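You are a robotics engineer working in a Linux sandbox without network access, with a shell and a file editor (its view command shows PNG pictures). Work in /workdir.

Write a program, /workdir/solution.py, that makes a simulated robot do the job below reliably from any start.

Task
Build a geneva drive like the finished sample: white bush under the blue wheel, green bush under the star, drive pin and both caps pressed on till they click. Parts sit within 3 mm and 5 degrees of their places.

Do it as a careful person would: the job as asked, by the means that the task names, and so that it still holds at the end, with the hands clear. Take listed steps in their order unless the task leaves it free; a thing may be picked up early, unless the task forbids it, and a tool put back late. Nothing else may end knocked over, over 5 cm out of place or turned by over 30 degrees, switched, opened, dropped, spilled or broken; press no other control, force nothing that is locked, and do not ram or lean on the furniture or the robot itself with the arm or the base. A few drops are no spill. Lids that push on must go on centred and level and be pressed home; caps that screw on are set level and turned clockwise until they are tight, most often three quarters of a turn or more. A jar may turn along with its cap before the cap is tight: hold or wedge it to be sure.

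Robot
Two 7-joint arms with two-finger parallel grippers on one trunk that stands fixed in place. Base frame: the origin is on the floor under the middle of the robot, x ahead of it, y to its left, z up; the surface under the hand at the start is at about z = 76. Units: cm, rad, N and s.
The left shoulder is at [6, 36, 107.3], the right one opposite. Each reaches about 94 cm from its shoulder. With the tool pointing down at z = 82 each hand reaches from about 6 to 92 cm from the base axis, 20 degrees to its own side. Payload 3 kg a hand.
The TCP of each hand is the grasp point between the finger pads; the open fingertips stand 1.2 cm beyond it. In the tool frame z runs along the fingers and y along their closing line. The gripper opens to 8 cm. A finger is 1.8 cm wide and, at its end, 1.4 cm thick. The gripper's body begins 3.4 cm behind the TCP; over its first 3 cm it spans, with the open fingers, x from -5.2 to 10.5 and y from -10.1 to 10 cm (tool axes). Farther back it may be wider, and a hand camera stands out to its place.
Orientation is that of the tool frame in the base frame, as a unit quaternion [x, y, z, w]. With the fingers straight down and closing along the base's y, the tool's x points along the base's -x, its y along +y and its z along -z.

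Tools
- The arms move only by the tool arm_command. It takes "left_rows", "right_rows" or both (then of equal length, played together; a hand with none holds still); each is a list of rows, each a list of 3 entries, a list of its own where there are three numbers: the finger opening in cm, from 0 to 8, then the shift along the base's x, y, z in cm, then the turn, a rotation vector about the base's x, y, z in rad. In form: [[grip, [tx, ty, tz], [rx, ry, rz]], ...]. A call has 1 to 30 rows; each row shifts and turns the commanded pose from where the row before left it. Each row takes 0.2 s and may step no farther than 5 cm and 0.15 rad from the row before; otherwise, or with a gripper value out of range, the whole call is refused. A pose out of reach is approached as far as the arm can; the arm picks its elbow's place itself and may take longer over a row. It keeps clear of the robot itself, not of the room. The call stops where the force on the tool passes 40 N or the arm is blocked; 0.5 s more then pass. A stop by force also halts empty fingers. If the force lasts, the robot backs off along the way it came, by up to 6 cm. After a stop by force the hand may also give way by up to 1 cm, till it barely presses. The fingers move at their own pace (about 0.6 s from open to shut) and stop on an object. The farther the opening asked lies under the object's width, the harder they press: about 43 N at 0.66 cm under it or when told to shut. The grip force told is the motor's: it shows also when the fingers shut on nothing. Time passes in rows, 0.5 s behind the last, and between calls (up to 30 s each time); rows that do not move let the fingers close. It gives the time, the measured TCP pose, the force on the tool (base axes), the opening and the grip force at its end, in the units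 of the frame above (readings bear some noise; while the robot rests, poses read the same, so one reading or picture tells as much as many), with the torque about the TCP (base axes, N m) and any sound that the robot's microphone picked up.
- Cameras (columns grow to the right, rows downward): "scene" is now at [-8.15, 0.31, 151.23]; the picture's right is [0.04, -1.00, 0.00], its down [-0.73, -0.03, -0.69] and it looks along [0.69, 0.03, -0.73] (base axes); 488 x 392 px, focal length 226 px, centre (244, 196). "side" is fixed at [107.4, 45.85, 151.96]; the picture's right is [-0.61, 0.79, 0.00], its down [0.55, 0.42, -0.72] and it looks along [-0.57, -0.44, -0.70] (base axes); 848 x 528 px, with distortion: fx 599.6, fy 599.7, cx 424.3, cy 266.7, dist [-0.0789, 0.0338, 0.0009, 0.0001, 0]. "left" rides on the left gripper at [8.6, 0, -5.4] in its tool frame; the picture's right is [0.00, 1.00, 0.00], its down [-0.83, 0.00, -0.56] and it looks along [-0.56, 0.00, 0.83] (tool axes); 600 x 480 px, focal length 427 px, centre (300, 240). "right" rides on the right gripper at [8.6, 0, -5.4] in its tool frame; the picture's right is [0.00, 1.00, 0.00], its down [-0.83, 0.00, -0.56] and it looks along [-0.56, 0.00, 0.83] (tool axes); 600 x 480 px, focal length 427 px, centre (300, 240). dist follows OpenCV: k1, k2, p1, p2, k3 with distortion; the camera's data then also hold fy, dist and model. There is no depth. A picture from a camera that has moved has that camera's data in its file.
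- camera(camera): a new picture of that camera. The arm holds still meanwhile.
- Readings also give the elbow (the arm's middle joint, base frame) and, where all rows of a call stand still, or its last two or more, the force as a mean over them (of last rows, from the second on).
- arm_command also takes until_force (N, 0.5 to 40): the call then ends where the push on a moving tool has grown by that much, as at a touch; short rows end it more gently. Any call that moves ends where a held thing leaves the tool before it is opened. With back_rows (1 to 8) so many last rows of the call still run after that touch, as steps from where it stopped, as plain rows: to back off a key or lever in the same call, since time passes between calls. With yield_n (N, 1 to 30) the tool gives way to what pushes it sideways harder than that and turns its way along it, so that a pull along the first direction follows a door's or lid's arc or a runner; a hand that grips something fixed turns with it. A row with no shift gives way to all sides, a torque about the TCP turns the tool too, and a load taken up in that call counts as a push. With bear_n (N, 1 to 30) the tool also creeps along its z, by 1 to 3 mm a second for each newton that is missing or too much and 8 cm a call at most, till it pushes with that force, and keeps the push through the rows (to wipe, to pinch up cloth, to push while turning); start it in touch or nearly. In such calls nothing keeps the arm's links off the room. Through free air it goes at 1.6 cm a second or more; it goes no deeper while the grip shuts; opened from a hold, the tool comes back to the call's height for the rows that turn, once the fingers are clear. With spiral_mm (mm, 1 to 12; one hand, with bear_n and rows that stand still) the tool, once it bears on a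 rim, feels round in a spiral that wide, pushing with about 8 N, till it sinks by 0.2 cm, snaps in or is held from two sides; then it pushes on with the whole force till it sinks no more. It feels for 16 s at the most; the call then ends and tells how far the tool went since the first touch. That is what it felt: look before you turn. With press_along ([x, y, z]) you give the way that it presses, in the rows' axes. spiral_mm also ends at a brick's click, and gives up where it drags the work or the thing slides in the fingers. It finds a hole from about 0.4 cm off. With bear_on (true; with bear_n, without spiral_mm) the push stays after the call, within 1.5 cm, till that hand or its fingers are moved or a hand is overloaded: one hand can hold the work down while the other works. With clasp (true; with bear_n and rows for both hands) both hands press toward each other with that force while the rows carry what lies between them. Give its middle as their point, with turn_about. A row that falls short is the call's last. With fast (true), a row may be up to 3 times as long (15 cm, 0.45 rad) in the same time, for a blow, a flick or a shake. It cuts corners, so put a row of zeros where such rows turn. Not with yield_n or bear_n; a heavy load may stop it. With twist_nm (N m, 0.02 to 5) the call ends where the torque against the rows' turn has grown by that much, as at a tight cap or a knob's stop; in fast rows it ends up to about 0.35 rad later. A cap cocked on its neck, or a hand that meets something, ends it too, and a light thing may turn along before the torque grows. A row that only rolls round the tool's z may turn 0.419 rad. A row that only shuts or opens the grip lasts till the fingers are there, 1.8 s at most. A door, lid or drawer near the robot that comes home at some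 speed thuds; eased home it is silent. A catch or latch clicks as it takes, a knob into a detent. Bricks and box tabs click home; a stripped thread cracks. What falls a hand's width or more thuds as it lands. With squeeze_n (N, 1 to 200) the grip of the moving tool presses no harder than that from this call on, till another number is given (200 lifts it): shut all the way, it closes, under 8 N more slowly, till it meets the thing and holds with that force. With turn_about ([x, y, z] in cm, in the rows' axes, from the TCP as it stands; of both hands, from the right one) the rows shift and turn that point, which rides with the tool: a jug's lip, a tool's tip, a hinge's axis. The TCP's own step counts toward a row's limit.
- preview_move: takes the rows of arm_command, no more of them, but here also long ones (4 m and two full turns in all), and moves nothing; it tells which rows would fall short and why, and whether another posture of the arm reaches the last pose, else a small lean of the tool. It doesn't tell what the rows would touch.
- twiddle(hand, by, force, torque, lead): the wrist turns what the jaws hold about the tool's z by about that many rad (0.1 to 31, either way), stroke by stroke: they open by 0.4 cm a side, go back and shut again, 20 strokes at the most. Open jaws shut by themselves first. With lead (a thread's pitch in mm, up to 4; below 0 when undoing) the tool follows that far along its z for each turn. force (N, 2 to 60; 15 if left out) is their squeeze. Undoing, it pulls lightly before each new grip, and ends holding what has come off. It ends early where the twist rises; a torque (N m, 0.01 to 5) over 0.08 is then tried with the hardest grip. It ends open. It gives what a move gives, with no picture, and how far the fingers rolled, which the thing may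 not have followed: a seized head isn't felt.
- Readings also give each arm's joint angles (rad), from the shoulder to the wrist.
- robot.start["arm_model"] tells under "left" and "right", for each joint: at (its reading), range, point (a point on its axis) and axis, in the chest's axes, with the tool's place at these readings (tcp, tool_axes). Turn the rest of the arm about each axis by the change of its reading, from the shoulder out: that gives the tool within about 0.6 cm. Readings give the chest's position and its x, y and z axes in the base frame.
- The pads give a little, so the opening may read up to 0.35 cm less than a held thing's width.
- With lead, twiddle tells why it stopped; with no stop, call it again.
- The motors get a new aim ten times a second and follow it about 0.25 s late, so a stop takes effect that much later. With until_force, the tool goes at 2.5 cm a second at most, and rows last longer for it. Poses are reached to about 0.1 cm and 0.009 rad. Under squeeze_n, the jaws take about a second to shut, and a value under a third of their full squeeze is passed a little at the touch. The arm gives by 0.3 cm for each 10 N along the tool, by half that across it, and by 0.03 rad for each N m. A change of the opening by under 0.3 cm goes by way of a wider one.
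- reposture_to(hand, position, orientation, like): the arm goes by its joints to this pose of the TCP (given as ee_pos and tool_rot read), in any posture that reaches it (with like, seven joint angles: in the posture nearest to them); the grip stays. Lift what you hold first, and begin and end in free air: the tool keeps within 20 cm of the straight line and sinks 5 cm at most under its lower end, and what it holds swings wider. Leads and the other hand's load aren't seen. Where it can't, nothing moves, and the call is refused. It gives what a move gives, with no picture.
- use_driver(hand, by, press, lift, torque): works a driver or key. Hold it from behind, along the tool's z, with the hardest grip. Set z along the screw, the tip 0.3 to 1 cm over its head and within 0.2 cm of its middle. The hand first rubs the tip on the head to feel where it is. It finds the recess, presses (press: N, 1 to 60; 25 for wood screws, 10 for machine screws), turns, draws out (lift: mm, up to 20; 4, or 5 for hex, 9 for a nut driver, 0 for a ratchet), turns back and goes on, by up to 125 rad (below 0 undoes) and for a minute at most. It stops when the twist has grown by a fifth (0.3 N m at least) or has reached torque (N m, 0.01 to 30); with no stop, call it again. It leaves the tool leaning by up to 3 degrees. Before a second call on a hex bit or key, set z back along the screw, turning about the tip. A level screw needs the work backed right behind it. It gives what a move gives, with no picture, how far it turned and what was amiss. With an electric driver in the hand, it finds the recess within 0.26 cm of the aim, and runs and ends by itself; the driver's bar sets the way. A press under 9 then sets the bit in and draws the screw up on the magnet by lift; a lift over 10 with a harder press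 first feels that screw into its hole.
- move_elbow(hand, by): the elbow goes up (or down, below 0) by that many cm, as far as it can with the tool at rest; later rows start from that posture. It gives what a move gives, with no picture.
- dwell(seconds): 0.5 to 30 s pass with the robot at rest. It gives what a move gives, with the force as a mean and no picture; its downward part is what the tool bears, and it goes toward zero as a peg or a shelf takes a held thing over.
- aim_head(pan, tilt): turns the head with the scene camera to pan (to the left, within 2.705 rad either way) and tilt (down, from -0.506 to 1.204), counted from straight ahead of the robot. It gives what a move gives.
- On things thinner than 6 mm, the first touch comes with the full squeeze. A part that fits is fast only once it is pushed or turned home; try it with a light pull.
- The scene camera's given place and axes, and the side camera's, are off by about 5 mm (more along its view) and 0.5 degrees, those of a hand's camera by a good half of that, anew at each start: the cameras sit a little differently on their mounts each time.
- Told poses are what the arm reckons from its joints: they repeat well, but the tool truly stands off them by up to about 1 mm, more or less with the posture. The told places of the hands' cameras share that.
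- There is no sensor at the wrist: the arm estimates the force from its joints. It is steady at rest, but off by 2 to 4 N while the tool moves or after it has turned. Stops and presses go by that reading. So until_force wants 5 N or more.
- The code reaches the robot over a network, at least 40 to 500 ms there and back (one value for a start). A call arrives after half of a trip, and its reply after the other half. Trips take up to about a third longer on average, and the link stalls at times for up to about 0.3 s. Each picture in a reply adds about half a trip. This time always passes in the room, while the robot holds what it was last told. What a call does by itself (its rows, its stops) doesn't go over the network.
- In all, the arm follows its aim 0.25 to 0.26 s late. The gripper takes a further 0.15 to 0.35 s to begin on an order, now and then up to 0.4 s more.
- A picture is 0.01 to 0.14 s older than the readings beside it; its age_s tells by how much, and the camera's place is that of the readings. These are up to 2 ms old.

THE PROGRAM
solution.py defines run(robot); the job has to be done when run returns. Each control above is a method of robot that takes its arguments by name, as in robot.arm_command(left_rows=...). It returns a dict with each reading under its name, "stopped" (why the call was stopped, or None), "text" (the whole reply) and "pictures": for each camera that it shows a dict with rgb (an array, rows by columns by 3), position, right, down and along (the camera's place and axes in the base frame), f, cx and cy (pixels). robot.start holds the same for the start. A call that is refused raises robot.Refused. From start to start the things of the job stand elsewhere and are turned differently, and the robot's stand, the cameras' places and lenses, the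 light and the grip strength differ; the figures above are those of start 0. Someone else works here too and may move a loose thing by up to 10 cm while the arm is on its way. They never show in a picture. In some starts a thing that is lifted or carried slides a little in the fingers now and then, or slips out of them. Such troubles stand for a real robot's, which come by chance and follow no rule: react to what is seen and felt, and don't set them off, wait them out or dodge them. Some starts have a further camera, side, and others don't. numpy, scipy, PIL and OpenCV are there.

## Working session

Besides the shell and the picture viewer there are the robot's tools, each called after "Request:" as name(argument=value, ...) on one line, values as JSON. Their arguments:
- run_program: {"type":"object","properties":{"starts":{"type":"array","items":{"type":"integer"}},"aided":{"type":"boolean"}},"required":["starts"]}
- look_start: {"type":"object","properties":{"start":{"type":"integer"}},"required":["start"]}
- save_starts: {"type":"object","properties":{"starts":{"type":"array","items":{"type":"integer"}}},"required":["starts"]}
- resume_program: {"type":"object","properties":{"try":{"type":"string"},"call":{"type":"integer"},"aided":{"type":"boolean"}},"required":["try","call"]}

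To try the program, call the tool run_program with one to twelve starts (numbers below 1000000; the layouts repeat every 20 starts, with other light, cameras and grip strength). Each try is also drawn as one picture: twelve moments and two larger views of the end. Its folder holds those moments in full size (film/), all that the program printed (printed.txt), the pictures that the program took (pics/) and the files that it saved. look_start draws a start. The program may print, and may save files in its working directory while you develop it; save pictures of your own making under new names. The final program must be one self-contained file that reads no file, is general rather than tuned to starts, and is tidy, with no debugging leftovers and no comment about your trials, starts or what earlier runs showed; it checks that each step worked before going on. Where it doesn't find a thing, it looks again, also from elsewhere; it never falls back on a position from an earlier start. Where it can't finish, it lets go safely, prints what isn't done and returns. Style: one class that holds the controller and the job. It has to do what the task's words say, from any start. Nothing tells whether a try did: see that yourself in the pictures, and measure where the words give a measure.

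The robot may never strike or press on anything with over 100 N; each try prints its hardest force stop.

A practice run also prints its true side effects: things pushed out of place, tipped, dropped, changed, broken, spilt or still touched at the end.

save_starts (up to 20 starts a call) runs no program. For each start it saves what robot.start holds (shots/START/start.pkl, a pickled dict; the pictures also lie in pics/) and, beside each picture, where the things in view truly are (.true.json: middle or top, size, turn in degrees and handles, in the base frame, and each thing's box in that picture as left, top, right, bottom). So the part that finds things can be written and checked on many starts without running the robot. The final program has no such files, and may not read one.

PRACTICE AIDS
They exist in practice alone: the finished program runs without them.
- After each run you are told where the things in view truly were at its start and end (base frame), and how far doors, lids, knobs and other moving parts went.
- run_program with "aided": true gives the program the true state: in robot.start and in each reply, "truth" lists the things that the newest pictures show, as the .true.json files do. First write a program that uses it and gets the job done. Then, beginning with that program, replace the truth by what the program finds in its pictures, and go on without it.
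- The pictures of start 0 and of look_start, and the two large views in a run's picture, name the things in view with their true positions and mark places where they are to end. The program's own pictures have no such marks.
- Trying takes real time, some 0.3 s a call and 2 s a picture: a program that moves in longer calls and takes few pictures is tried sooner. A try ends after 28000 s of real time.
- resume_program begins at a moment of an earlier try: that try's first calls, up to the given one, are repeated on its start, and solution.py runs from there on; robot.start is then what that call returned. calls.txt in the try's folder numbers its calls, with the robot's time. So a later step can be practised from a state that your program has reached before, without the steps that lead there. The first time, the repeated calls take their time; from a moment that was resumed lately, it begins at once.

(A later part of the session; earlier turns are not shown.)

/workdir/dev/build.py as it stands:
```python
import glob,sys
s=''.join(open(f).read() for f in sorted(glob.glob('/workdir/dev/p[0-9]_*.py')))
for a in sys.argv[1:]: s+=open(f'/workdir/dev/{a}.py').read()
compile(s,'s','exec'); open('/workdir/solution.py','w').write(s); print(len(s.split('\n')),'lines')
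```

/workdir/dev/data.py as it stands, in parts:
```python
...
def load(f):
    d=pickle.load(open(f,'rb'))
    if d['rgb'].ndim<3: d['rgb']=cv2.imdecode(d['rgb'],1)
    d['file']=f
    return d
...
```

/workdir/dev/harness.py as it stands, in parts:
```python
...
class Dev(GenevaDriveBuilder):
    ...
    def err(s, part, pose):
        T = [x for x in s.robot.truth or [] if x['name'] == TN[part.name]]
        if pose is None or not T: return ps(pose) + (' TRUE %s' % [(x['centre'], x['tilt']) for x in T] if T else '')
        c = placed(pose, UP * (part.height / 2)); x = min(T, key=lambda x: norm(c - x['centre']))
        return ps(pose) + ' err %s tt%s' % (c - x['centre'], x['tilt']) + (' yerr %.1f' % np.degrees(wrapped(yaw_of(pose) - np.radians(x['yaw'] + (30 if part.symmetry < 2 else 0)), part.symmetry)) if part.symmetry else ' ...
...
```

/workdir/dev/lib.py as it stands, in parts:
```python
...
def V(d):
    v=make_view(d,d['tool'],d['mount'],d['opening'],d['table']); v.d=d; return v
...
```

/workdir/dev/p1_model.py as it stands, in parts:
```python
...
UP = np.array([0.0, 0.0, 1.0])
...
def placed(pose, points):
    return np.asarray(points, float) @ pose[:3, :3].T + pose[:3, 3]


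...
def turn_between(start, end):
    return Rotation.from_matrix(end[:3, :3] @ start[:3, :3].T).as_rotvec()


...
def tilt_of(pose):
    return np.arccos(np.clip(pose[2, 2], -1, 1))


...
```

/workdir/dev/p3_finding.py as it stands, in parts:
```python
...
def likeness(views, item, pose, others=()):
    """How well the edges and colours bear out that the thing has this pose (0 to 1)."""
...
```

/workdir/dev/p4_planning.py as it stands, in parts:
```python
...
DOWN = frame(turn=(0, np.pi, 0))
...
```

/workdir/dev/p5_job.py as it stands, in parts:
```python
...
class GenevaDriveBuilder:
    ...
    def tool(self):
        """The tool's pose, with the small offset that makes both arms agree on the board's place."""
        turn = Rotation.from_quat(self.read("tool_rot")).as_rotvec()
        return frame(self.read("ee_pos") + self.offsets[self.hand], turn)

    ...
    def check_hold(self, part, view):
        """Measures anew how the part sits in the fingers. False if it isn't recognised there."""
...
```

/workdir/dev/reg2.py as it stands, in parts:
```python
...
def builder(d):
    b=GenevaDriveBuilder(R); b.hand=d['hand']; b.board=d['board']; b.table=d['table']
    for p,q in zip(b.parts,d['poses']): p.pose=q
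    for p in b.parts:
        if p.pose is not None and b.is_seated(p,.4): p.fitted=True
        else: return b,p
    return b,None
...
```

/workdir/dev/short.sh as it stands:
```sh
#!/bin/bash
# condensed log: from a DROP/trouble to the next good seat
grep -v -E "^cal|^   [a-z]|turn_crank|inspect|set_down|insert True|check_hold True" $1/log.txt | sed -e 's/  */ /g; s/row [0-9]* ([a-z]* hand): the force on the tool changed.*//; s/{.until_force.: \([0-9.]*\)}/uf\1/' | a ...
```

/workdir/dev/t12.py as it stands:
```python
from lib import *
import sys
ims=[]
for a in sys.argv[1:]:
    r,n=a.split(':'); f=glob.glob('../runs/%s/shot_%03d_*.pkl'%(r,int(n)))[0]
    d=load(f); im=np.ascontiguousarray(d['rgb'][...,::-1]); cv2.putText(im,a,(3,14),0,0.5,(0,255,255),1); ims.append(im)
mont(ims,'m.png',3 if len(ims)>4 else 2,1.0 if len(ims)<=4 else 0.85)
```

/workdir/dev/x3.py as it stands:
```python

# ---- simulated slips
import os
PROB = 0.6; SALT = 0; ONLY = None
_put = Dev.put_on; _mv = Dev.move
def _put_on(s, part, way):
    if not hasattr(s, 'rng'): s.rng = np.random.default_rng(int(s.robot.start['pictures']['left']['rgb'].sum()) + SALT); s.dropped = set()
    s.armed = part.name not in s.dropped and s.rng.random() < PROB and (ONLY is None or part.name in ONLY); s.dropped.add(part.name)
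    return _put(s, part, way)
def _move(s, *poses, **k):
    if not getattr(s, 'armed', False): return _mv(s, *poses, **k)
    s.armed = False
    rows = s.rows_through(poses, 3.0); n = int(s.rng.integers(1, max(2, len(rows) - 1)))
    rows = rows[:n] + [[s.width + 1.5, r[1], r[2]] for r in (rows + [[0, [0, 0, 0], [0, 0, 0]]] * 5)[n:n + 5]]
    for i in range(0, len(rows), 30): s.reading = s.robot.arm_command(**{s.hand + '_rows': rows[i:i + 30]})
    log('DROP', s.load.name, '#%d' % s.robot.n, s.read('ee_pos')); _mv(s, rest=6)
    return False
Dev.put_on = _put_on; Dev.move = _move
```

Request:
resume_program(try="012_start108", call=191, aided=true)

```text
start 108: the program ran to its end; ended at 457 s after 76 calls; force stops 0; side effects: none; picture: runs/013_start108/film.png
truly, at the start (base frame, cm): short bush middle [46.4, 33.2, 76.5], turned 74.0 degrees; long bush middle [56.2, 37.2, 77.0], turned 29.0 degrees; drive wheel middle [38.3, -10.0, 77.5], turned 145.0 degrees; star wheel middle [56.9, -10.1, 77.0], turned -112.0 degrees; drive pin middle [59.6, 26.9, 78.2], turned 120.0 degrees; shaft cap middle [41.1, 1.3, 76.7], turned 136.0 degrees; shaft cap middle [48.4, 27.2, 76.7], turned -127.0 degrees; finished geneva sample middle [55.5, 52.0, 79.8], turned -90.0 degrees; pin rest middle [61.0, 32.0, 76.7], turned -90.0 degrees; geneva drive board middle [55.0, 12.0, 79.5], turned -90.0 degrees; model carrier middle [77.1, 15.2, 80.5], turned -91.0 degrees; hand wheel middle [89.8, 54.5, 96.7], turned to -0.0 degrees (shut 0.0, open 360.0); brake model middle [81.6, 63.2, 87.2], turned -90.0 degrees
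truly, at the end (base frame, cm): short bush middle [55.8, 16.5, 78.6], turned 56.0 degrees; long bush middle [55.8, 9.5, 79.1], turned -91.0 degrees; drive wheel middle [55.9, 16.5, 80.5], turned 91.0 degrees; star wheel middle [55.8, 9.5, 81.0], turned -90.0 degrees; drive pin middle [55.8, 20.0, 81.5], turned 117.0 degrees; shaft cap middle [55.8, 9.5, 82.9], turned 125.0 degrees; shaft cap middle [55.9, 16.5, 82.9], turned -148.0 degrees; finished geneva sample middle [55.5, 52.0, 79.8], turned -90.0 degrees; pin rest middle [61.0, 32.0, 76.7], turned -90.0 degrees; brake lever middle [76.0, 43.6, 90.0], turned to 0.0 degrees (shut 0.0, open -35.0); geneva drive board middle [55.0, 12.0, 79.5], turned -90.0 degrees
truly, parts that move: hand wheel turns from 0 (shut) to 360 (open) degrees: -0 at the start, -0 to -0 on the way, -0 at the end; brake lever turns from 0 (shut) to -35 (open) degrees: 0 at the start, 0 to 0 on the way, 0 at the end
```

```bash
cd /workdir/runs; sed 's/  */ /g; s/row [0-9]* ([a-z]* hand): the force on the tool changed.*//' 013_start108/log.txt | grep -E "79\.[12]|crank|Trace|inspect|until"| cut -c1-170; tail -3 013_start108/printed.txt
```

```text
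 #28 355.9 {'until_force': 25.6} [55.93, 9.45, 84.83] F [-0.6, 0.0, 1.6] w 0.0 
 #29 358.0 {'until_force': 25.6} [55.89, 9.52, 84.83] F [0.6, 0.1, 1.1] w 0.0 
 #44 t381 r find_on_seat 0.01 [55.53 20.02 79.22] t5 y-0.0 err [-0.01 0.04 0.02] tt5 off [-0. 0. -0.] L [0.8]
 #57 t414 l pick True [55.54 20.01 79.23] t5 y0.0 err [-0.01 0.03 0.02] tt5 hold [-0.01 -0.01 0.29] w 1.63 f 20 L [0.22, 0.85]
 #59 t416 l turn_crank [55.81 16.53 79.07] t0 y90.0 L []
 #74 t441 l find_on_seat 0.0 [55.73 20.07 79.23] t1 y0.1 err [-0.04 0.06 -0.07] tt1 off [0. 0. 0.01] L [0.83]
 #74 t441 l inspect [55.81 16.57 79.07] t0 y91.3 err [-0.09 0.07 0.02] tt0 yerr 0.3 L []
```

```bash
cd /workdir/dev; export OMP_NUM_THREADS=1 OPENBLAS_NUM_THREADS=1; cat > t14.py <<'E'
from reg2 import *
def job(f):
    d=load(f); b,p=builder(d)
    if p is None: return None
    v=V(d); b.hold=d['hold']; old=v.tool@b.hold; r=b.check_hold(p,v); pose=v.tool@b.hold; L=likeness([v],p,pose)
    dd=placed(pose,UP*p.grip)-placed(old,UP*p.grip)
    if not r or L<.55 or norm(dd)>.15 or norm(turn_between(old,pose))>.03: return '%s %s %s L%.2f lean %.2f d%s turn %s %s'%(f[8:-11],p.name,r,L,tilt_of(v.tool@DOWN),np.round(dd,2),np.round(np.degrees(turn_between(old,pose)@v.tool[:3,:3])),err(d,p,pose).split('y',1)[1][4:] if d['truth'] else '')
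if __name__=='__main__':
    F=sorted(glob.glob('../runs/%s/shot_*_put_on.pkl'%sys.argv[1])); print(len(F))
    for r in mp.Pool().map(job,F,4):
        if r: print(r)
E
python t14.py '0[01][0-9]_*' 2>&1 | sed 's/  */ /g' | cut -c1-170
```

```text
297
005_start4/shot_065 white bush False L0.01 lean 0.00 d[0. 0. 0.] turn [0. 0. 0.] 0 err [0.02 0. 6.61] tt0
005_start4/shot_081 blue wheel False L0.04 lean 0.01 d[0. 0. 0.] turn [0. 0. 0.] err [ 0.06 -0.02 6.01] tt0 yerr 0.3
005_start4/shot_116 blue wheel True L0.85 lean 0.01 d[-0.13 0.14 -0.02] turn [ 1. 3. -1.] err [ 0.04 -0.04 -0.03] tt3 yerr -92.2
005_start4/shot_124 blue wheel False L-0.00 lean 0.06 d[0. 0. 0.] turn [0. 0. 0.] err [0.05 0.03 5.99] tt0 yerr -91.6
005_start5/shot_067 white bush False L0.02 lean 0.01 d[0. 0. 0.] turn [0. 0. 0.] err [-0.01 -0.03 6.54] tt0
005_start5/shot_081 blue wheel False L0.07 lean 0.00 d[0. 0. 0.] turn [0. 0. 0.] err [-0.08 -0.03 6. ] tt0 yerr -0.5
005_start5/shot_095 green bush False L-0.01 lean 0.20 d[0. 0. 0.] turn [0. 0. 0.] err [ 0. -0.04 6.12] tt0
005_start5/shot_109 star False L0.00 lean 0.00 d[0. 0. 0.] turn [0. 0. 0.] err [ 0.02 -0.05 6.03] tt0 yerr 0.2
005_start5/shot_124 drive pin False L-0.02 lean 0.01 d[0. 0. 0.] turn [0. 0. 0.] err [-0.22 0.1 5.27] tt0
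005_start5/shot_139 wheel's cap False L-0.00 lean 0.01 d[0. 0. 0.] turn [0. 0. 0.] err [0.06 0.01 5.84] tt0
005_start5/shot_153 star's cap False L0.01 lean 0.01 d[0. 0. 0.] turn [0. 0. 0.] 2 err [-0.01 0.05 5.16] tt0
007_start17/shot_142 star's cap True L0.84 lean 0.10 d[ 0.25 -0.19 -0.16] turn [-0. -4. 0.] 4 err [ 0.11 -0.09 -0.08] tt3
007_start4/shot_058 blue wheel True L0.86 lean 0.00 d[-0. 0. -0.69] turn [-0. 0. 1.] err [0.1 0. 0. ] tt1 yerr 0.7
007_start4/shot_142 star's cap True L0.80 lean 0.01 d[-0. 0. -0.2] turn [ 0. 0. -0.] 7 err [-0.06 -0. -0.11] tt1
007_start6/shot_060 blue wheel True L0.91 lean 0.00 d[-0. 0. -0.03] turn [-0. -0. 11.] err [-0.04 -0.01 0.04] tt0 yerr -11.3
007_start8/shot_058 blue wheel True L0.78 lean 0.01 d[-0. -0. -0.27] turn [0. 0. 5.] err [ 0.01 0.02 -0. ] tt1 yerr -0.2
007_start8/shot_073 green bush True L0.86 lean 0.00 d[-0. -0. -0.32] turn [-0. 0. 0.] .0 err [-0.07 -0.02 -0.02] tt0
008_start12/shot_060 blue wheel True L0.89 lean 0.00 d[ 0. 0. -0.02] turn [ 0. -0. -7.] err [ 0.05 -0.03 -0.01] tt0 yerr 7.3
008_start13/shot_121 blue wheel True L0.84 lean 0.19 d[0.08 0.11 0.1 ] turn [-0. 0. -1.] err [-0.03 -0.07 0.05] tt1 yerr 0.4
009_start15/shot_272 drive pin True L0.48 lean 0.80 d[-0. -0. 0.17] turn [-0. 0. 0.] 9 err [-0.01 -0.02 -0.05] tt0
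009_start15/shot_275 drive pin True L0.48 lean 0.80 d[-0. -0. 0.17] turn [-0. -0. 0.] 5 err [-0. 0.04 -0.1 ] tt0
009_start15/shot_278 drive pin True L0.48 lean 0.80 d[-0. -0. 0.17] turn [-0. 0. 0.] 0 err [-0.03 -0.02 -0.05] tt0
009_start15/shot_307 drive pin True L0.41 lean 0.81 d[0. 0. 0.18] turn [ 0. -0. -0.] 1 err [-0.02 -0.07 -0.05] tt1
009_start15/shot_310 drive pin True L0.40 lean 0.81 d[0. 0. 0.19] turn [ 0. -0. -0.] 1 err [-0.04 -0.04 -0.02] tt1
009_start15/shot_313 drive pin True L0.44 lean 0.80 d[0. 0. 0.18] turn [ 0. -0. -0.] 2 err [-0.04 -0.02 -0.02] tt1
009_start15/shot_342 drive pin True L0.44 lean 0.80 d[-0. -0. 0.1] turn [-0. -0. 0.] 5 err [ 0.06 -0. -0.08] tt1
009_start15/shot_345 drive pin True L0.47 lean 0.79 d[-0. -0. 0.1] turn [ 0. -0. -0.] 9 err [ 0.06 -0.06 -0.03] tt1
009_start15/shot_348 drive pin True L0.45 lean 0.80 d[0. 0. 0.1] turn [ 0. -0. -0.] 0 err [ 0.04 -0.07 -0.04] tt1
009_start15/shot_377 drive pin True L0.56 lean 0.80 d[-0. -0. 0.17] turn [-0. -0. 0.] .7 err [-0.05 -0. -0.04] tt1
009_start15/shot_380 drive pin True L0.58 lean 0.80 d[-0. -0. 0.17] turn [-0. -0. 0.] .7 err [-0.04 0.03 0. ] tt1
009_start15/shot_383 drive pin True L0.58 lean 0.80 d[-0. -0. 0.17] turn [-0. -0. 0.] .2 err [ 0.04 0.02 -0.05] tt1
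009_start15/shot_412 drive pin True L0.46 lean 0.81 d[0. 0. 0.17] turn [ 0. -0. -0.] .5 err [-0.07 -0.01 0. ] tt1
009_start15/shot_415 drive pin True L0.47 lean 0.80 d[0. 0. 0.17] turn [ 0. -0. -0.] .3 err [ 0.01 -0.03 -0. ] tt1
009_start15/shot_418 drive pin True L0.46 lean 0.81 d[0. 0. 0.17] turn [ 0. -0. -0.] .7 err [-0. -0.01 -0.02] tt1
009_start15/shot_447 drive pin True L0.50 lean 0.81 d[-0. -0. 0.17] turn [-0. -0. 0.] .5 err [-0. -0.03 -0.06] tt0
009_start15/shot_450 drive pin True L0.52 lean 0.80 d[-0. -0. 0.17] turn [-0. -0. 0.] .9 err [ 0.04 -0.03 -0.06] tt0
009_start15/shot_453 drive pin True L0.51 lean 0.81 d[-0. -0. 0.16] turn [-0. -0. 0.] .8 err [-0.02 -0.05 -0.07] tt0
009_start15/shot_482 drive pin True L0.31 lean 0.80 d[0. 0. 0.17] turn [-0. -0. 0.] .6 err [-0.1 -0.13 0.02] tt1
009_start15/shot_485 drive pin True L0.31 lean 0.81 d[0. 0. 0.17] turn [ 0. -0. -0.] .0 err [-0.12 -0.14 0.01] tt1
009_start15/shot_488 drive pin True L0.32 lean 0.80 d[0. 0. 0.17] turn [ 0. -0. -0.] .9 err [-0.08 -0.05 -0.05] tt1
009_start19/shot_282 drive pin True L0.52 lean 0.80 d[-0. -0. 0.01] turn [-0. 0. 0.] 0 err [-0.06 0.04 -0.08] tt1
009_start19/shot_285 drive pin True L0.51 lean 0.80 d[0. 0. 0.01] turn [ 0. -0. -0.] 7 err [-0.09 -0.02 -0.13] tt0
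009_start19/shot_288 drive pin True L0.53 lean 0.80 d[ 0. -0. 0.02] turn [-0. 0. 0.] 8 err [-0.08 -0. -0.08] tt1
009_start19/shot_324 drive pin True L0.56 lean 0.80 d[0. 0. 0.17] turn [ 0. 0. -0.] 3 err [-0.11 -0.03 -0.12] tt1
009_start19/shot_327 drive pin True L0.55 lean 0.80 d[0. 0. 0.17] turn [ 0. 0. -0.] 9 err [-0.05 -0.08 -0.06] tt1
009_start19/shot_330 drive pin True L0.56 lean 0.80 d[0. 0. 0.17] turn [ 0. 0. -0.] 5 err [-0.11 -0.08 -0.13] tt1
009_start19/shot_434 drive pin True L0.56 lean 0.80 d[0. 0. 0.17] turn [ 0. 0. -0.] 4 err [-0.09 -0.03 -0.06] tt1
009_start19/shot_437 drive pin True L0.55 lean 0.79 d[0. 0. 0.17] turn [ 0. 0. -0.] 5 err [-0.05 -0.07 -0.05] tt2
009_start19/shot_440 drive pin True L0.55 lean 0.80 d[0. 0. 0.18] turn [ 0. 0. -0.] 1 err [-0.02 -0.04 -0.1 ] tt1
010_start27/shot_140 star True L0.84 lean 0.01 d[-0.01 -0. 0.04] turn [-2. -1. -0.] err [ 0. -0.02 0.03] tt2 yerr -0.4
011_start106/shot_089 blue wheel True L0.90 lean 0.01 d[-0. 0. -0.03] turn [ -0. -0. -15.] 
012_start108/shot_143 drive pin True L0.79 lean 0.00 d[-0.02 -0.05 -1.59] turn [ 1. -1. -0.] 
012_start112/shot_088 blue wheel True L0.85 lean 0.00 d[-0. -0. -0.01] turn [ 0. -0. 12.] 
012_start115/shot_096 blue wheel True L0.86 lean 0.01 d[ 0. -0. -0.04] turn [-0. 0. 3.] 
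012_start116/shot_087 blue wheel True L0.90 lean 0.01 d[-0. 0. -0.12] turn [ 0. -0. -4.] 
012_start116/shot_235 star False L0.21 lean 0.00 d[0. 0. 0.] turn [0. 0. 0.] 
012_start116/shot_238 star False L0.20 lean 0.00 d[0. 0. 0.] turn [0. 0. 0.] 
012_start117/shot_125 star True L0.84 lean 0.10 d[-0. -0. -0.27] turn [ 0. -0. 2.] 
012_start117/shot_168 wheel's cap True L0.84 lean 0.00 d[ 0. -0. -0.16] turn [0. 0. 0.] 
012_start118/shot_125 green bush True L0.85 lean 0.01 d[ 0. 0. -0.21] turn [-0. 0. 0.] 
```

```bash
cd /workdir/dev; sed -i "s/^PROB = .*/PROB = 1.0; SALT = 3; ONLY = ('drive pin', \"star's cap\")/" x3.py; python build.py harness x3
```

```text
1504 lines
```

Request:
run_program(starts=[40,43,45,48,52,57], aided=true)

```text
start 40: the program ran to its end; ended at 686 s after 350 calls; force stops 0; side effects: none; picture: runs/014_start40/film.png
truly, at the start (base frame, cm): short bush middle [55.0, 12.2, 76.5], turned 91.0 degrees; long bush middle [55.0, 17.6, 77.0], turned -112.0 degrees; drive wheel middle [56.4, -10.9, 77.5], turned -16.0 degrees; star wheel middle [74.5, -9.7, 77.0], turned -72.0 degrees; drive pin middle [63.2, 34.9, 78.2], turned 129.0 degrees; shaft cap middle [48.3, 7.6, 76.7], turned -61.0 degrees; shaft cap middle [66.8, 33.1, 76.7], turned -2.0 degrees; geneva drive board middle [70.0, 12.0, 79.5], turned -90.0 degrees; finished geneva sample middle [70.5, 52.0, 79.8], turned -90.0 degrees; pin rest middle [76.0, 32.0, 76.7], turned -90.0 degrees
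truly, at the end (base frame, cm): short bush middle [70.8, 16.4, 78.6], turned 100.0 degrees; long bush middle [70.8, 9.4, 79.1], turned -153.0 degrees; drive wheel middle [70.8, 16.4, 80.5], turned 89.0 degrees; star wheel middle [70.8, 9.4, 81.0], turned -30.0 degrees; drive pin middle [70.9, 19.9, 81.4], turned -92.0 degrees; shaft cap middle [70.9, 16.4, 82.9], turned -61.0 degrees; shaft cap middle [70.8, 9.4, 83.0], turned 113.0 degrees; finished geneva sample middle [70.5, 52.0, 79.8], turned -90.0 degrees
truly, parts that move: brake lever turns from 0 (shut) to -35 (open) degrees: 0 at the start, 0 to 0 on the way, 0 at the end; hand wheel turns from 0 (shut) to 360 (open) degrees: -0 at the start, -0 to -0 on the way, -0 at the end

start 43: the program ran to its end; ended at 621 s after 321 calls; force stops 0; side effects: none; picture: runs/014_start43/film.png
truly, at the start (base frame, cm): short bush middle [57.0, 21.7, 76.5], turned 163.0 degrees; long bush middle [44.4, 0.5, 77.0], turned -128.0 degrees; drive wheel middle [44.3, -19.5, 77.5], turned 99.0 degrees; star wheel middle [64.3, -29.0, 77.0], turned 171.0 degrees; drive pin middle [42.8, 15.3, 78.2], turned 170.0 degrees; shaft cap middle [67.9, 11.1, 76.7], turned 76.0 degrees; shaft cap middle [42.4, 7.0, 76.7], turned 171.0 degrees; brake lever middle [81.0, 28.6, 90.0], turned to 0.0 degrees (shut 0.0, open -35.0); finished geneva sample middle [60.5, 37.0, 79.8], turned -90.0 degrees; pin rest middle [66.0, 17.0, 76.7], turned -90.0 degrees; geneva drive board middle [60.0, -3.0, 79.5], turned -90.0 degrees; hand wheel middle [94.8, 39.4, 96.7], turned to -0.0 degrees (shut 0.0, open 360.0); model carrier middle [82.1, 0.2, 80.5], turned -91.0 degrees; brake model middle [86.6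, 48.2, 87.2], turned -90.0 degrees
truly, at the end (base frame, cm): short bush middle [60.8, 1.5, 78.6], turned 79.0 degrees; long bush middle [60.8, -5.5, 79.1], turned -138.0 degrees; drive wheel middle [60.8, 1.4, 80.5], turned 88.0 degrees; star wheel middle [60.8, -5.6, 81.0], turned -150.0 degrees; drive pin middle [61.0, 4.9, 81.4], turned -44.0 degrees; shaft cap middle [60.8, 1.5, 82.9], turned 26.0 degrees; shaft cap middle [60.8, -5.5, 82.9], turned 149.0 degrees; finished geneva sample middle [60.5, 37.0, 79.8], turned -90.0 degrees; brake lever middle [81.0, 28.6, 90.0], turned to 0.0 degrees (shut 0.0, open -35.0)
truly, parts that move: brake lever turns from 0 (shut) to -35 (open) degrees: 0 at the start, 0 to 0 on the way, 0 at the end; hand wheel turns from 0 (shut) to 360 (open) degrees: -0 at the start, -0 to -0 on the way, -0 at the end

start 45: the program ran to its end; ended at 903 s after 505 calls; force stops 0; side effects: none; picture: runs/014_start45/film.png
truly, at the start (base frame, cm): short bush middle [60.2, 6.9, 76.5], turned 29.0 degrees; long bush middle [68.7, 13.3, 77.0], turned -106.0 degrees; drive wheel middle [53.9, -19.1, 77.5], turned -176.0 degrees; star wheel middle [73.9, -29.1, 77.0], turned 123.0 degrees; drive pin middle [52.2, 6.7, 78.2], turned -93.0 degrees; shaft cap middle [57.0, 19.3, 76.7], turned 60.0 degrees; shaft cap middle [56.1, 0.3, 76.7], turned 113.0 degrees; geneva drive board middle [70.0, -8.0, 79.5], turned -90.0 degrees; finished geneva sample middle [70.5, 32.0, 79.8], turned -90.0 degrees; pin rest middle [76.0, 12.0, 76.7], turned -90.0 degrees; brake lever middle [91.0, 23.6, 90.0], turned to 0.0 degrees (shut 0.0, open -35.0)
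truly, at the end (base frame, cm): short bush middle [72.0, -1.9, 78.6], turned -1.0 degrees; long bush middle [71.8, -8.8, 79.1], turned -87.0 degrees; drive wheel middle [72.0, -1.8, 80.5], turned 88.0 degrees; star wheel middle [71.8, -8.8, 81.0], turned 149.0 degrees; drive pin middle [72.1, 1.6, 81.4], turned -71.0 degrees; shaft cap middle [71.8, -8.9, 82.9], turned 115.0 degrees; shaft cap middle [72.0, -1.9, 82.9], turned 112.0 degrees; finished geneva sample middle [70.5, 32.0, 79.8], turned -90.0 degrees
truly, parts that move: brake lever turns from 0 (shut) to -35 (open) degrees: 0 at the start, 0 to 0 on the way, 0 at the end; hand wheel turns from 0 (shut) to 360 (open) degrees: -0 at the start, -0 to -0 on the way, -0 at the end

start 48: the program ran to its end; ended at 452 s after 291 calls; force stops 0; side effects: none; picture: runs/014_start48/film.png
truly, at the start (base frame, cm): short bush middle [46.4, 33.2, 76.5], turned 74.0 degrees; long bush middle [56.2, 37.2, 77.0], turned 29.0 degrees; drive wheel middle [38.3, -10.0, 77.5], turned 145.0 degrees; star wheel middle [56.9, -10.1, 77.0], turned -112.0 degrees; drive pin middle [59.6, 26.9, 78.2], turned 120.0 degrees; shaft cap middle [41.1, 1.3, 76.7], turned 136.0 degrees; shaft cap middle [48.4, 27.2, 76.7], turned -127.0 degrees; model carrier middle [77.1, 15.2, 80.5], turned -91.0 degrees; geneva drive board middle [55.0, 12.0, 79.5], turned -90.0 degrees; model railcar middle [92.2, -16.8, 80.2], turned -93.0 degrees; printed hatch middle [90.8, 8.5, 78.4], turned -90.0 degrees; pin rest middle [61.0, 32.0, 76.7], turned -90.0 degrees; misprinted bracket middle [88.5, 13.9, 78.4], turned -90.0 degrees; finished geneva sample middle [55.5, 52.0, 79.8], turned -90.0 degrees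; hardboard base middle [87.5, 17.0, 76.9], turned -90.0 degrees; printed link middle [90.5, 22.5, 78.5], turned -55.0 degrees
truly, at the end (base frame, cm): short bush middle [55.9, 16.4, 78.6], turned 64.0 degrees; long bush middle [55.9, 9.4, 79.1], turned -92.0 degrees; drive wheel middle [55.9, 16.4, 80.5], turned 90.0 degrees; star wheel middle [55.9, 9.4, 81.0], turned -90.0 degrees; drive pin middle [55.9, 19.9, 81.4], turned 150.0 degrees; shaft cap middle [55.9, 9.4, 82.9], turned 77.0 degrees; shaft cap middle [55.9, 16.4, 82.9], turned -147.0 degrees; finished geneva sample middle [55.5, 52.0, 79.8], turned -90.0 degrees; pin rest middle [61.0, 32.0, 76.7], turned -90.0 degrees; brake lever middle [76.0, 43.6, 90.0], turned to 0.0 degrees (shut 0.0, open -35.0); geneva drive board middle [55.1, 11.9, 79.5], turned -90.0 degrees
truly, parts that move: brake lever turns from 0 (shut) to -35 (open) degrees: 0 at the start, 0 to 0 on the way, 0 at the end

start 52: the program ran to its end; ended at 561 s after 318 calls; force stops 0; side effects: none; picture: runs/014_start52/film.png
truly, at the start (base frame, cm): short bush middle [51.0, 10.3, 76.5], turned -34.0 degrees; long bush middle [36.5, 14.7, 77.0], turned 51.0 degrees; drive wheel middle [44.0, -30.8, 77.5], turned -25.0 degrees; star wheel middle [60.4, -29.0, 77.0], turned -96.0 degrees; drive pin middle [38.4, 8.1, 78.2], turned 19.0 degrees; shaft cap middle [41.7, -3.6, 76.7], turned -66.0 degrees; shaft cap middle [45.4, 13.2, 76.7], turned -109.0 degrees; brake lever middle [76.0, 23.6, 90.0], turned to 0.0 degrees (shut 0.0, open -35.0); finished geneva sample middle [55.5, 32.0, 79.8], turned -90.0 degrees; pin rest middle [61.0, 12.0, 76.7], turned -90.0 degrees; geneva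 drive board middle [55.0, -8.0, 79.5], turned -90.0 degrees; brake model middle [81.6, 43.2, 87.2], turned -90.0 degrees; model carrier middle [77.1, -4.8, 80.5], turned -91.0 degrees; printed link middle [90.5, 2.5, 78.5], turned -55.0 degrees; hardboard base middle [87.5, -3.0, 76.9], turned -90.0 degrees; misprinted bracket middle [88.5, -6.1, 78.4], turned -90.0 degrees
truly, at the end (base frame, cm): short bush middle [55.9, -3.5, 78.6], turned -47.0 degrees; long bush middle [55.8, -10.5, 79.1], turned 49.0 degrees; drive wheel middle [55.9, -3.5, 80.5], turned 91.0 degrees; star wheel middle [55.9, -10.5, 81.0], turned -90.0 degrees; drive pin middle [55.8, -0.1, 81.4], turned 137.0 degrees; shaft cap middle [55.9, -3.5, 82.9], turned -55.0 degrees; shaft cap middle [55.8, -10.5, 82.9], turned -127.0 degrees; finished geneva sample middle [55.5, 32.0, 79.8], turned -90.0 degrees; brake lever middle [76.0, 23.6, 90.0], turned to 0.0 degrees (shut 0.0, open -35.0)
truly, parts that move: brake lever turns from 0 (shut) to -35 (open) degrees: 0 at the start, 0 to 0 on the way, 0 at the end

start 57: the program ran to its end; ended at 833 s after 406 calls; force stops 0; side effects: none; picture: runs/014_start57/film.png
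truly, at the start (base frame, cm): short bush middle [61.2, -6.3, 76.5], turned -35.0 degrees; long bush middle [57.1, 4.3, 77.0], turned -147.0 degrees; drive wheel middle [55.9, -19.5, 77.5], turned -123.0 degrees; star wheel middle [71.2, -20.9, 77.0], turned 178.0 degrees; drive pin middle [83.0, 16.4, 78.2], turned -72.0 degrees; shaft cap middle [60.9, -2.0, 76.7], turned -95.0 degrees; shaft cap middle [61.9, 22.1, 76.7], turned -152.0 degrees; pin rest middle [81.0, 22.0, 76.7], turned -90.0 degrees; finished geneva sample middle [75.5, 42.0, 79.8], turned -90.0 degrees; geneva drive board middle [75.0, 2.0, 79.5], turned -90.0 degrees
truly, at the end (base frame, cm): short bush middle [75.9, 6.9, 78.6], turned -26.0 degrees; long bush middle [75.9, -0.1, 79.1], turned -127.0 degrees; drive wheel middle [75.9, 6.9, 80.5], turned 90.0 degrees; star wheel middle [76.0, -0.1, 81.0], turned -150.0 degrees; drive pin middle [75.9, 10.4, 81.4], turned 90.0 degrees; shaft cap middle [75.9, 6.9, 82.9], turned -114.0 degrees; shaft cap middle [76.0, -0.1, 82.9], turned 152.0 degrees; finished geneva sample middle [75.5, 42.0, 79.8], turned -90.0 degrees
```

```bash
cd /workdir/dev; for s in 45 57; do echo $s; bash short.sh ../runs/014_start$s 150 | grep -v measure_wheel; done
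```

```text
45
DROP drive pin #143 [70.83 -0.19 88.34]
 #170 t270 l search [60.25 3.05 76.83] t90 y-6.0 err [-0.02 -0.02 -0.07] tt90 L [0.6, 0.58]
 #183 t294 l follow_board [70.02 -7.94 78. ] t0 y-0.2 L []
 #186 t305 r way_to_seat drive pin cpu38 r 5.3 leans 0.77 0.80 goal t0 drop 0 w1.7 L []
 #195 t319 r pick True [60.31 2.95 76.84] t90 y-6.6 err [ 0.07 -0.11 -0.07] tt89 hold [ 0.03 -0.02 1.2 ] w 1.60 f 32 L [0.15, 0.76]
 #202 331.2 uf16 [70.21, 0.66, 84.08] F [0.4, 0.0, 1.2] w 1.56 
 #203 333.1 uf19 [70.17, 0.77, 83.93] F [-1.6, 4.4, 2.2] w 1.56 
 #204 335.4 uf19 [70.15, 0.77, 83.36] F [2.4, 1.0, 6.4] w 1.6 snap 
 #209 t342 r find_on_seat inf [70.87 0.06 79.17] t0 y-0.2 err [-0.33 -0.14 -0.03] tt10 off [ 0. 0. -0.03] L [0.15]
 #221 t361 r follow_board [70.04 -7.98 78. ] t0 y-0.3 L []
 #221 t361 r find_on_seat inf [71.41 0.04 79.47] t3 y-0.3 err [ 0.12 -0.12 0.27] tt10 off [-0. 0. 0.28] L [0.33]
 #234 t386 r search [71.48 -0.02 79.16] t10 y-1.7 err [-0.06 -0.08 -0.08] tt10 L [0.8, 0.79]
 #235 t386 r way_to_seat drive pin cpu47 r 0.8 leans 0.16 0.10 goal t0 drop 0 w1.7 L []
 #244 t402 r pick True [71.52 -0.2 79.17] t10 y-1.7 err [-0.01 -0.22 -0.07] tt10 hold [-0.04 -0.02 0.26] w 1.63 f 32 L [0.0, 0.85]
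 #246 405.7 {} [71.44, -0.02, 85.95] F [-0.9, -1.2, -1.5] w 1.63 pop 
 #250 411.0 uf16 [72.57, -0.32, 83.43] F [0.9, -1.2, 3.3] w 1.63 
 #251 413.0 uf19 [72.53, -0.28, 83.42] F [0.6, 0.5, 1.4] w 1.63 
 #252 414.9 uf19 [72.56, -0.24, 83.41] F [-2.2, -0.9, 5.4] w 1.63 
 #253 431.9 {'spiral_mm': 4, 'bear_n': 16, 'press_along': [0, 0, -1]} [72.58, -0.14, 83.38] F [-3.2, -2.3, 8.5] w 1.63 
 ['the right tool went since the first touch: [0.03, 0.1, -0.03]']
 #254 t432 r insert False off [0.06 0.19 0.53] L []
 #260 439.9 uf16 [72.26, -0.12, 83.44] F [1.7, 0.7, -1.4] w 1.63 
 #261 442.1 uf19 [72.27, -0.13, 83.42] F [0.7, -0.4, 4.9] w 1.63 
 #262 443.9 uf19 [72.27, -0.12, 83.42] F [-2.0, -0.5, 3.5] w 1.63 
 #263 460.9 {'spiral_mm': 4, 'bear_n': 16, 'press_along': [0, 0, -1]} [72.23, -0.24, 83.39] F [-1.6, 2.3, 6.9] w 1.63 
 ['the right tool went since the first touch: [0.0, -0.08, 0.0]']
 #264 t461 r insert False off [-0.01 -0.05 0.56] L []
 #267 465.3 uf11 [70.9, 0.09, 83.75] F [-2.0, 1.0, 2.3] w 1.6 
 #268 466.6 uf11 [70.91, 0.06, 83.78] F [0.6, -2.1, 0.7] w 1.6 
 #308 t549 l search [61.44 -3.83 78.89] t90 y1.1 err [-0.03 0. -0.11] tt90 L [0.0, 0.0]
 #321 t580 l follow_board [71.16 -6.63 78. ] t0 y-2.7 L []
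 #321 t580 l way_to_seat drive pin cpu74 NONE L []
 #322 t580 l way_to_seat drive pin cpu74 l 5.5 leans 0.67 0.90 goal t0 drop 0 w1.7 L []
 #323 t580 l way_to_seat drive pin cpu75 l 5.9 leans 0.37 1.20 goal t0 drop 0 w1.7 L []
 #326 t593 r way_to_seat drive pin cpu76 r 5.5 leans 0.67 0.90 goal t0 drop 0 w1.7 L []
 #329 t596 l way_to_seat drive pin cpu77 l 5.5 leans 0.37 1.20 goal t0 drop 0 w1.7 L []
 #332 t603 r way_to_table drive pin cpu83 r 3.8 leans 0.03 0.04 goal t90 drop 0.4 w1.7 L []
 #341 t616 r pick True [61.44 -3.92 78.89] t90 y1.5 err [-0.03 -0.08 -0.01] tt90 hold [ 0.03 -0.02 0.59] w 1.60 f 32 L [0.24, 0.78]
 #359 t647 r search [ 54.15 -10.93 76.84] t90 y1.2 err [-0.06 -0.13 0.04] tt90 L [0.56, 0.54]
 #362 t656 l way_to_seat drive pin cpu87 l 5.9 leans 0.37 1.20 goal t0 drop 0 w1.7 L []
 #371 t670 l pick True [ 54.15 -10.75 76.83] t90 y0.9 err [-0.05 0.05 0.03] tt90 hold [0.1 0.01 0.82] w 1.60 f 32 L [0.04, 0.86]
 #378 682.4 uf16 [72.03, 2.29, 83.01] F [-0.1, 0.9, 3.1] w 1.56 snap 
 #384 t689 l find_on_seat 0.03 [72.34 1.32 79.65] t0 y-2.7 err [-0.06 0.02 0.45] tt1 off [ 0. -0. 0.45] L [0.88]
DROP star's cap #442 [70.76 -6.77 86.25]
 #458 t813 r search [66.23 1.92 78.05] t0 y0.5 err [-0.07 -0.08 -0.02] tt0 L [0.88, 0.88]
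 #471 t836 r follow_board [71.04 -6.43 78. ] t0 y-2.1 L []
 #472 t836 r way_to_seat star's cap cpu106 r 4.0 leans 0.10 0.10 goal t0 drop 0 w1.8 L []
 #482 t857 r pick True [66.19 2. 78.05] t0 y0.5 err [-0.11 -0. -0.12] tt0 hold [ 0.06 -0.01 0.73] w 1.71 f 32 L [0.07, 0.89]
 #488 866.2 uf16 [71.73, -9.01, 83.58] F [-0.2, -4.0, 1.9] w 1.71 snap 
 #491 t870 r find_on_seat 0.07 [71.75 -8.96 82.06] t0 y-2.1 err [-0.05 -0.06 -0.11] tt0 off [-0. -0. 0.] L [0.78]
57
DROP drive pin #147 [76.62 10.75 88.54]
 #163 t312 l search [78.72 19.86 76.91] t90 y13.0 err [0.03 0.05 0.01] tt90 L [0.61, 0.73]
 #175 t339 l follow_board [75.09 2.04 78.07] t0 y0.3 L []
 #176 t339 l way_to_seat drive pin cpu28 l 10.1 leans 0.37 1.20 goal t0 drop 0 w1.7 L []
 #186 t362 l pick True [78.55 19.89 76.9 ] t90 y12.8 err [-0.14 0.09 0.1 ] tt90 hold [0.12 0. 0.86] w 1.56 f 39 L [0.64, 0.84]
 #194 389.2 {'spiral_mm': 4, 'bear_n': 16, 'press_along': [0, 0, -1]} [75.38, 10.68, 83.1] F [-1.3, 0.6, 6.8] w 1.56 
 ['the left tool went since the first touch: [0.15, -0.02, -0.24]']
 #195 t389 l insert False off [0.02 0.01 0.3 ] L []
 #202 416.6 {'spiral_mm': 4, 'bear_n': 16, 'press_along': [0, 0, -1]} [75.03, 10.51, 83.53] F [2.5, -1.6, 8.1] w 1.56 
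 ['the left tool went since the first touch: [-0.12, -0.06, -0.04]']
 #203 t417 l insert False off [-0.3 -0.19 0.75] L []
 #220 t456 l search [78.71 19.82 76.91] t90 y14.4 err [ 0.03 -0. 0.01] tt90 L [0.74, 0.54]
 #232 t483 l follow_board [75.15 2.42 78.07] t0 y0.3 L []
 #232 t483 l way_to_seat drive pin cpu37 NONE L []
 #233 t483 l way_to_seat drive pin cpu38 l 7.5 leans 0.67 0.90 goal t0 drop 0 w1.7 L []
 #234 t483 l way_to_seat drive pin cpu38 l 5.6 leans 0.67 0.90 goal t0 drop 0 w1.7 L []
 #235 t483 l way_to_seat drive pin cpu39 l 5.4 leans 0.67 0.90 goal t0 drop 0 w1.7 L []
 #236 t483 l way_to_seat drive pin cpu40 l 6.3 leans 0.37 1.20 goal t0 drop 0 w1.7 L []
 #237 t483 l way_to_table drive pin cpu42 l 7.0 leans 0.23 0.23 goal t90 drop 0.4 w1.7 L []
 #247 t512 l pick True [78.67 19.87 76.9 ] t90 y13.4 err [-0.02 -0.02 0.1 ] tt90 hold [ 0. -0. 0.76] w 1.56 f 39 L [0.02, 0.84]
 #264 t548 l search [58.19 1.1 76.91] t90 y-11.4 err [-0.01 -0. 0.11] tt90 L [0.62, 0.62]
 #265 t548 l way_to_seat drive pin cpu45 l 5.6 leans 0.67 0.90 goal t0 drop 0 w1.7 L []
 #275 t571 l pick True [58.15 1.07 76.91] t90 y-11.1 err [ 0.04 -0.03 0.01] tt90 hold [0.01 0.03 1.09] w 1.56 f 39 L [0.19, 0.82]
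 #282 586.8 uf16 [76.54, 11.08, 83.23] F [-0.1, 0.9, 3.1] w 1.56 snap 
 #287 t594 l find_on_seat 0.11 [75.95 10.42 79.23] t0 y0.3 err [0.05 0.02 0.03] tt0 off [-0.02 -0. -0.03] L [0.64]
DROP star's cap #318 [66.48 14.64 86.35]
 #334 t673 l search [68.93 19.91 76.96] t90 y1.4 err [0.04 0.05 0.06] tt90 L [0.86, 0.86]
 #346 t700 l follow_board [75.15 2.44 78.07] t0 y0.2 L []
 #347 t700 l way_to_table star's cap cpu58 l 5.8 leans 0.37 0.75 goal t26 drop 0.4 w1.8 L []
 #356 t724 l pick True [68.97 19.92 76.95] t90 y2.6 err [ 0.08 0.05 -0.05] tt90 hold [-0.12 -0. 0.78] w 1.72 f 38 L [0.63, 0.92]
 #373 t759 l search [58.01 -0.55 76.07] t0 y9.5 err [0.01 0.05 0.1 ] tt0 L [0.92, 0.92]
 #374 t759 l way_to_seat star's cap cpu61 l 3.9 leans 0.20 0.20 goal t0 drop 0 w1.8 L []
 #383 t777 l pick True [57.97 -0.49 76.06] t0 y9.4 err [-0.03 0.12 -0.01] tt1 hold [-0.07 -0.02 0.8 ] w 1.68 f 39 L [0.11, 0.91]
 #389 788.4 uf16 [75.72, 0.05, 83.68] F [-2.3, -1.4, -0.2] w 1.68 snap 
 #392 t793 l find_on_seat 0.02 [75.95 -0.06 82.14] t0 y0.2 err [-0.05 0.04 -0.03] tt0 off [-0. -0. 0.01] L [0.86]
```

```bash
cd /workdir/runs; sed 's/  */ /g; s/row [0-9]* ([a-z]* hand): the force on the tool changed.*//' 014_start45/log.txt | grep -E "#(18[3-9]|19.|2[0-6].|37[2-9]|38.) .*(check_hold|measure_wheel|crank|insert)"| cut -c1-170; echo; sed 's/  */ /g; s/row [0-9]* ([a-z]* hand): the force on the tool changed.*//' 014_start57/log.txt | grep -E "#(17[5-9]|18.|19.|2[0-3].|27.|28.) .*(check_hold|measure_wheel|crank|insert)"| cut -c1-170; grep -E "^(189|19[0-9]|20[0-2]) " 014_start57/joints.txt | cut -c1-75; cd ../dev; ls ../runs/014_start{45,57} | grep -E "_(18|19|2[0-6])._(put|ins)" | tr '\n' ' '
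```

```text
 #183 t294 l measure_wheel [70.84 -3.42 79.03] t0 y90.4 err [-0.06 -0.02 -0.02] tt0 yerr -0.6 L []
 #199 t327 r check_hold True [70.8 0.07 82.06] t0 y-169.8 err [-0.19 -0.03 -0.14] tt5 hold [ 0.2 -0.02 1.36] L [0.43, 0.0]
 #205 t337 r insert True off [ 0.02 0.16 -0.42] L []
 #206 t338 r turn_crank [70.83 -3.44 79.05] t0 y89.4 L []
 #221 t361 r measure_wheel [70.86 -3.42 79.04] t0 y80.9 err [-0.04 -0.02 -0.01] tt0 yerr 0.9 L []
 #247 t406 r check_hold True [71.44 0.01 82.29] t0 y39.6 err [ 0.05 -0.2 -0.01] tt1 hold [-0.04 -0.02 0.25] L [0.72, 0.79]
 #247 t406 r measure_wheel [70.86 -3.41 79.04] t0 y62.0 err [-1.34 -1.31 -0.01] tt0 yerr -40.0 L []
 #254 t432 r check_hold True [72.57 -0.13 79.73] t0 y40.3 err [-0.01 -0.13 -0.07] tt0 hold [-0.04 -0.02 0.25] L [0.54, 0.48]
 #254 t432 r insert False off [0.06 0.19 0.53] L []
 #257 t434 r check_hold True [72.45 -0.34 81.96] t0 y39.1 err [-0.05 -0.14 -0.04] tt0 hold [-0.04 -0.02 0.24] L [0.77, 0.79]
 #257 t434 r measure_wheel [70.88 -3.39 79.04] t0 y67.3 err [-1.32 -1.29 -0.01] tt0 yerr -28.7 L []
 #264 t461 r check_hold True [72.23 -0.22 79.76] t0 y38.8 err [ 0.04 -0.12 -0.04] tt0 hold [-0.04 -0.02 0.23] L [0.64, 0.63]
 #264 t461 r insert False off [-0.01 -0.05 0.56] L []
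 #375 t678 l check_hold True [71.94 1.15 82.28] t3 y-173.2 err [-0.08 -0.05 0.18] tt3 hold [0.13 0. 0.9 ] L [0.62, 0.84]
 #378 t682 l insert True off [0.06 0.01 0.13] L []
 #381 t685 l turn_crank [72.18 -2.17 79.05] t0 y87.4 L []

 #175 t339 l measure_wheel [75.85 6.57 79.1 ] t0 y89.8 err [0.05 0.07 0.05] tt0 yerr -0.2 L []
 #190 t373 l check_hold True [75.73 9.98 82.37] t0 y130.5 err [0.03 0.09 0.17] tt0 hold [0.16 0. 0.85] L [0.83, 0.87]
 #195 t389 l check_hold True [75.88 10.08 79.57] t0 y131.0 err [-0.02 0.07 0.27] tt0 hold [0.16 0. 0.85] L [0.83, 0.83]
 #195 t389 l insert False off [0.02 0.01 0.3 ] L []
 #198 t393 l check_hold True [75.95 10.19 82.09] t0 y130.1 err [-0.03 0.08 0.29] tt0 hold [0.16 0. 0.85] L [0.83, 0.87]
 #203 t417 l check_hold True [75.56 9.88 80.02] t1 y131.3 err [0.04 0.09 0.22] tt1 hold [0.17 0. 0.84] L [0.81, 0.82]
 #203 t417 l insert False off [-0.3 -0.19 0.75] L []
 #232 t483 l measure_wheel [75.92 6.95 79.1 ] t0 y77.3 err [0.02 0.05 0.05] tt0 yerr -0.7 L []
 #279 t580 l check_hold True [76.79 10.24 82.26] t0 y-179.9 err [0.09 0.05 0.06] tt0 hold [0.01 0.03 1.09] L [0.62, 0.0]
 #282 t587 l insert True off [ 0.09 -0.03 -0.09] L []
 #284 t589 l turn_crank [75.93 6.93 79.12] t0 y89.3 L []
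189 [75.24 10.62 85.89] [-0.78  1.7   1.2   1.7  -1.32  0.02 -3.58] [ 41.91
191 [75.35 10.66 84.41] [-0.77  1.72  1.19  1.69 -1.27  0.02 -3.66] [ 41.91
192 [75.32 10.74 83.83] [-0.77  1.73  1.18  1.68 -1.29  0.01 -3.64] [ 41.92
193 [75.25 10.7  83.32] [-0.77  1.74  1.18  1.68 -1.29  0.   -3.65] [ 41.9 
194 [75.38 10.68 83.1 ] [-0.75  1.73  1.17  1.67 -1.28 -0.01 -3.64] [ 41.9 
197 [75.49 10.81 85.62] [-0.78  1.71  1.21  1.71 -1.26  0.04 -3.65] [ 41.92
199 [75.38 10.68 84.19] [-0.77  1.72  1.19  1.69 -1.27  0.01 -3.65] [ 41.92
200 [75.25 10.68 83.87] [-0.77  1.72  1.18  1.69 -1.27  0.01 -3.65] [ 41.91
201 [75.16 10.59 83.92] [-0.76  1.72  1.18  1.69 -1.28 -0.   -3.64] [ 41.91
202 [75.03 10.51 83.53] [-0.75  1.71  1.15  1.67 -1.32 -0.04 -3.59] [ 41.89
shot_199_put_on.pkl shot_247_put_on.pkl shot_254_insert.pkl shot_257_put_on.pkl shot_264_insert.pkl shot_190_put_on.pkl shot_195_insert.pkl shot_198_put_on.pkl shot_203_insert.pkl 
```

```bash
cd /workdir/dev; python t12.py 014_start45:{195,199,247,375} 014_start57:{190,279}; for s in 40 43 48 52; do echo $s; sed 's/  */ /g; s/row [0-9]* ([a-z]* hand): the force on the tool changed.*//' ../runs/014_start$s/log.txt | awk '/DROP drive/{p=1} /wheel.s cap cpu/{p=0} p' | grep -E "way_to|check_hold|insert|until|find_on|spiral" | cut -c1-150; done
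```

```text
40
 #176 t328 l way_to_seat drive pin cpu31 l 1.2 leans 0.08 0.40 goal t0 drop 0 w1.7 L []
 #188 t356 l check_hold True [70.82 19.96 82.4 ] t0 y159.7 err [ 0.01 -0.04 0.1 ] tt0 hold [0.04 0.01 0.49] L [0.8, 0.82]
 #191 362.2 {'until_force': 16} [71.14, 20.21, 83.04] F [2.4, -1.1, 1.4] w 1.63 snap 
 #191 t362 l insert True off [ 0.14 -0.04 -0.06] L []
 #195 t367 l find_on_seat 0.06 [70.95 19.9 79.34] t0 y-0.1 err [ 0.05 -0. 0.14] tt0 off [-0.02 0. 0. ] L [0.88]
43
 #174 t328 l way_to_seat drive pin cpu35 NONE L []
 #175 t328 l way_to_seat drive pin cpu36 l 5.3 leans 0.67 0.90 goal t0 drop 0 w1.7 L []
 #176 t328 l way_to_seat drive pin cpu37 l 6.4 leans 0.37 1.20 goal t0 drop 0 w1.7 L []
 #177 t328 l way_to_seat drive pin cpu38 l 5.4 leans 0.67 0.90 goal t0 drop 0 w1.7 L []
 #178 t328 l way_to_seat drive pin cpu39 l 6.0 leans 0.37 1.20 goal t0 drop 0 w1.7 L []
 #179 t328 l way_to_table drive pin cpu42 l 4.9 leans 0.00 0.01 goal t90 drop 0.4 w4.4 L []
 #191 363.3 {'until_force': 11} [42.07, -1.41, 77.6] F [-0.1, 0.9, 0.6] w 4.3 
 #207 t392 l way_to_seat drive pin cpu47 l 5.6 leans 0.67 0.90 goal t0 drop 0 w1.7 L []
 #220 t420 l check_hold True [60.98 4.9 82.31] t0 y-80.4 err [0.08 0.1 0.01] tt0 hold [-0.03 0.03 1.09] L [0.56, 0.0]
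 #223 426.2 {'until_force': 16} [60.92, 5.82, 83.1] F [-1.1, 0.9, 2.2] w 1.53 snap 
 #223 t426 l insert True off [ 0.06 0. -0.07] L []
 #227 t431 l find_on_seat 0.09 [60.96 4.96 79.2 ] t0 y-0.2 err [ 0.06 0.06 -0. ] tt1 off [-0.02 -0. -0.02] L [0.73]
48
 #172 t257 l way_to_seat drive pin cpu31 l 0.5 leans 0.00 0.00 goal t0 drop 0 w1.7 L []
 #184 t276 l check_hold True [55.9 19.95 82.24] t0 y39.8 err [-0.02 0.04 0.04] tt0 hold [-0.01 0. 0.23] L [0.68, 0.68]
 #187 282.0 {'until_force': 16} [55.92, 19.95, 82.8] F [1.1, 2.1, 0.0] w 1.63 snap 
 #187 t282 l insert True off [ 0.13 0.05 -0.04] L []
 #192 t287 l find_on_seat 0.05 [55.81 19.89 79.25] t0 y0.1 err [ 0.01 -0.01 0.05] tt1 off [-0.02 -0.01 0.02] L [0.85]
52
 #179 t306 r way_to_seat drive pin cpu32 r 6.9 leans 0.37 1.20 goal t0 drop 0 w1.7 L []
 #192 t327 r check_hold True [54.83 -0.2 82.38] t0 y-50.1 err [0.02 0. 0.18] tt0 hold [-0.01 -0.01 0.84] L [0.88, 0.87]
 #195 332.2 {'until_force': 16} [54.78, 0.62, 83.03] F [1.5, -3.5, 1.8] w 1.6 snap 
 #195 t332 r insert True off [ 0.15 -0.01 0.08] L []
 #201 t340 r find_on_seat 0.02 [55.82 0. 79.76] t0 y-0.0 err [0.02 0. 0.56] tt1 off [ 0. -0. 0.53] L [0.87]
 #215 t364 r find_on_seat 0.01 [55.76 0.01 79.17] t1 y-0.2 err [-0.01 -0.02 -0.03] tt1 off [-0. 0. -0.06] L [0.79]
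```

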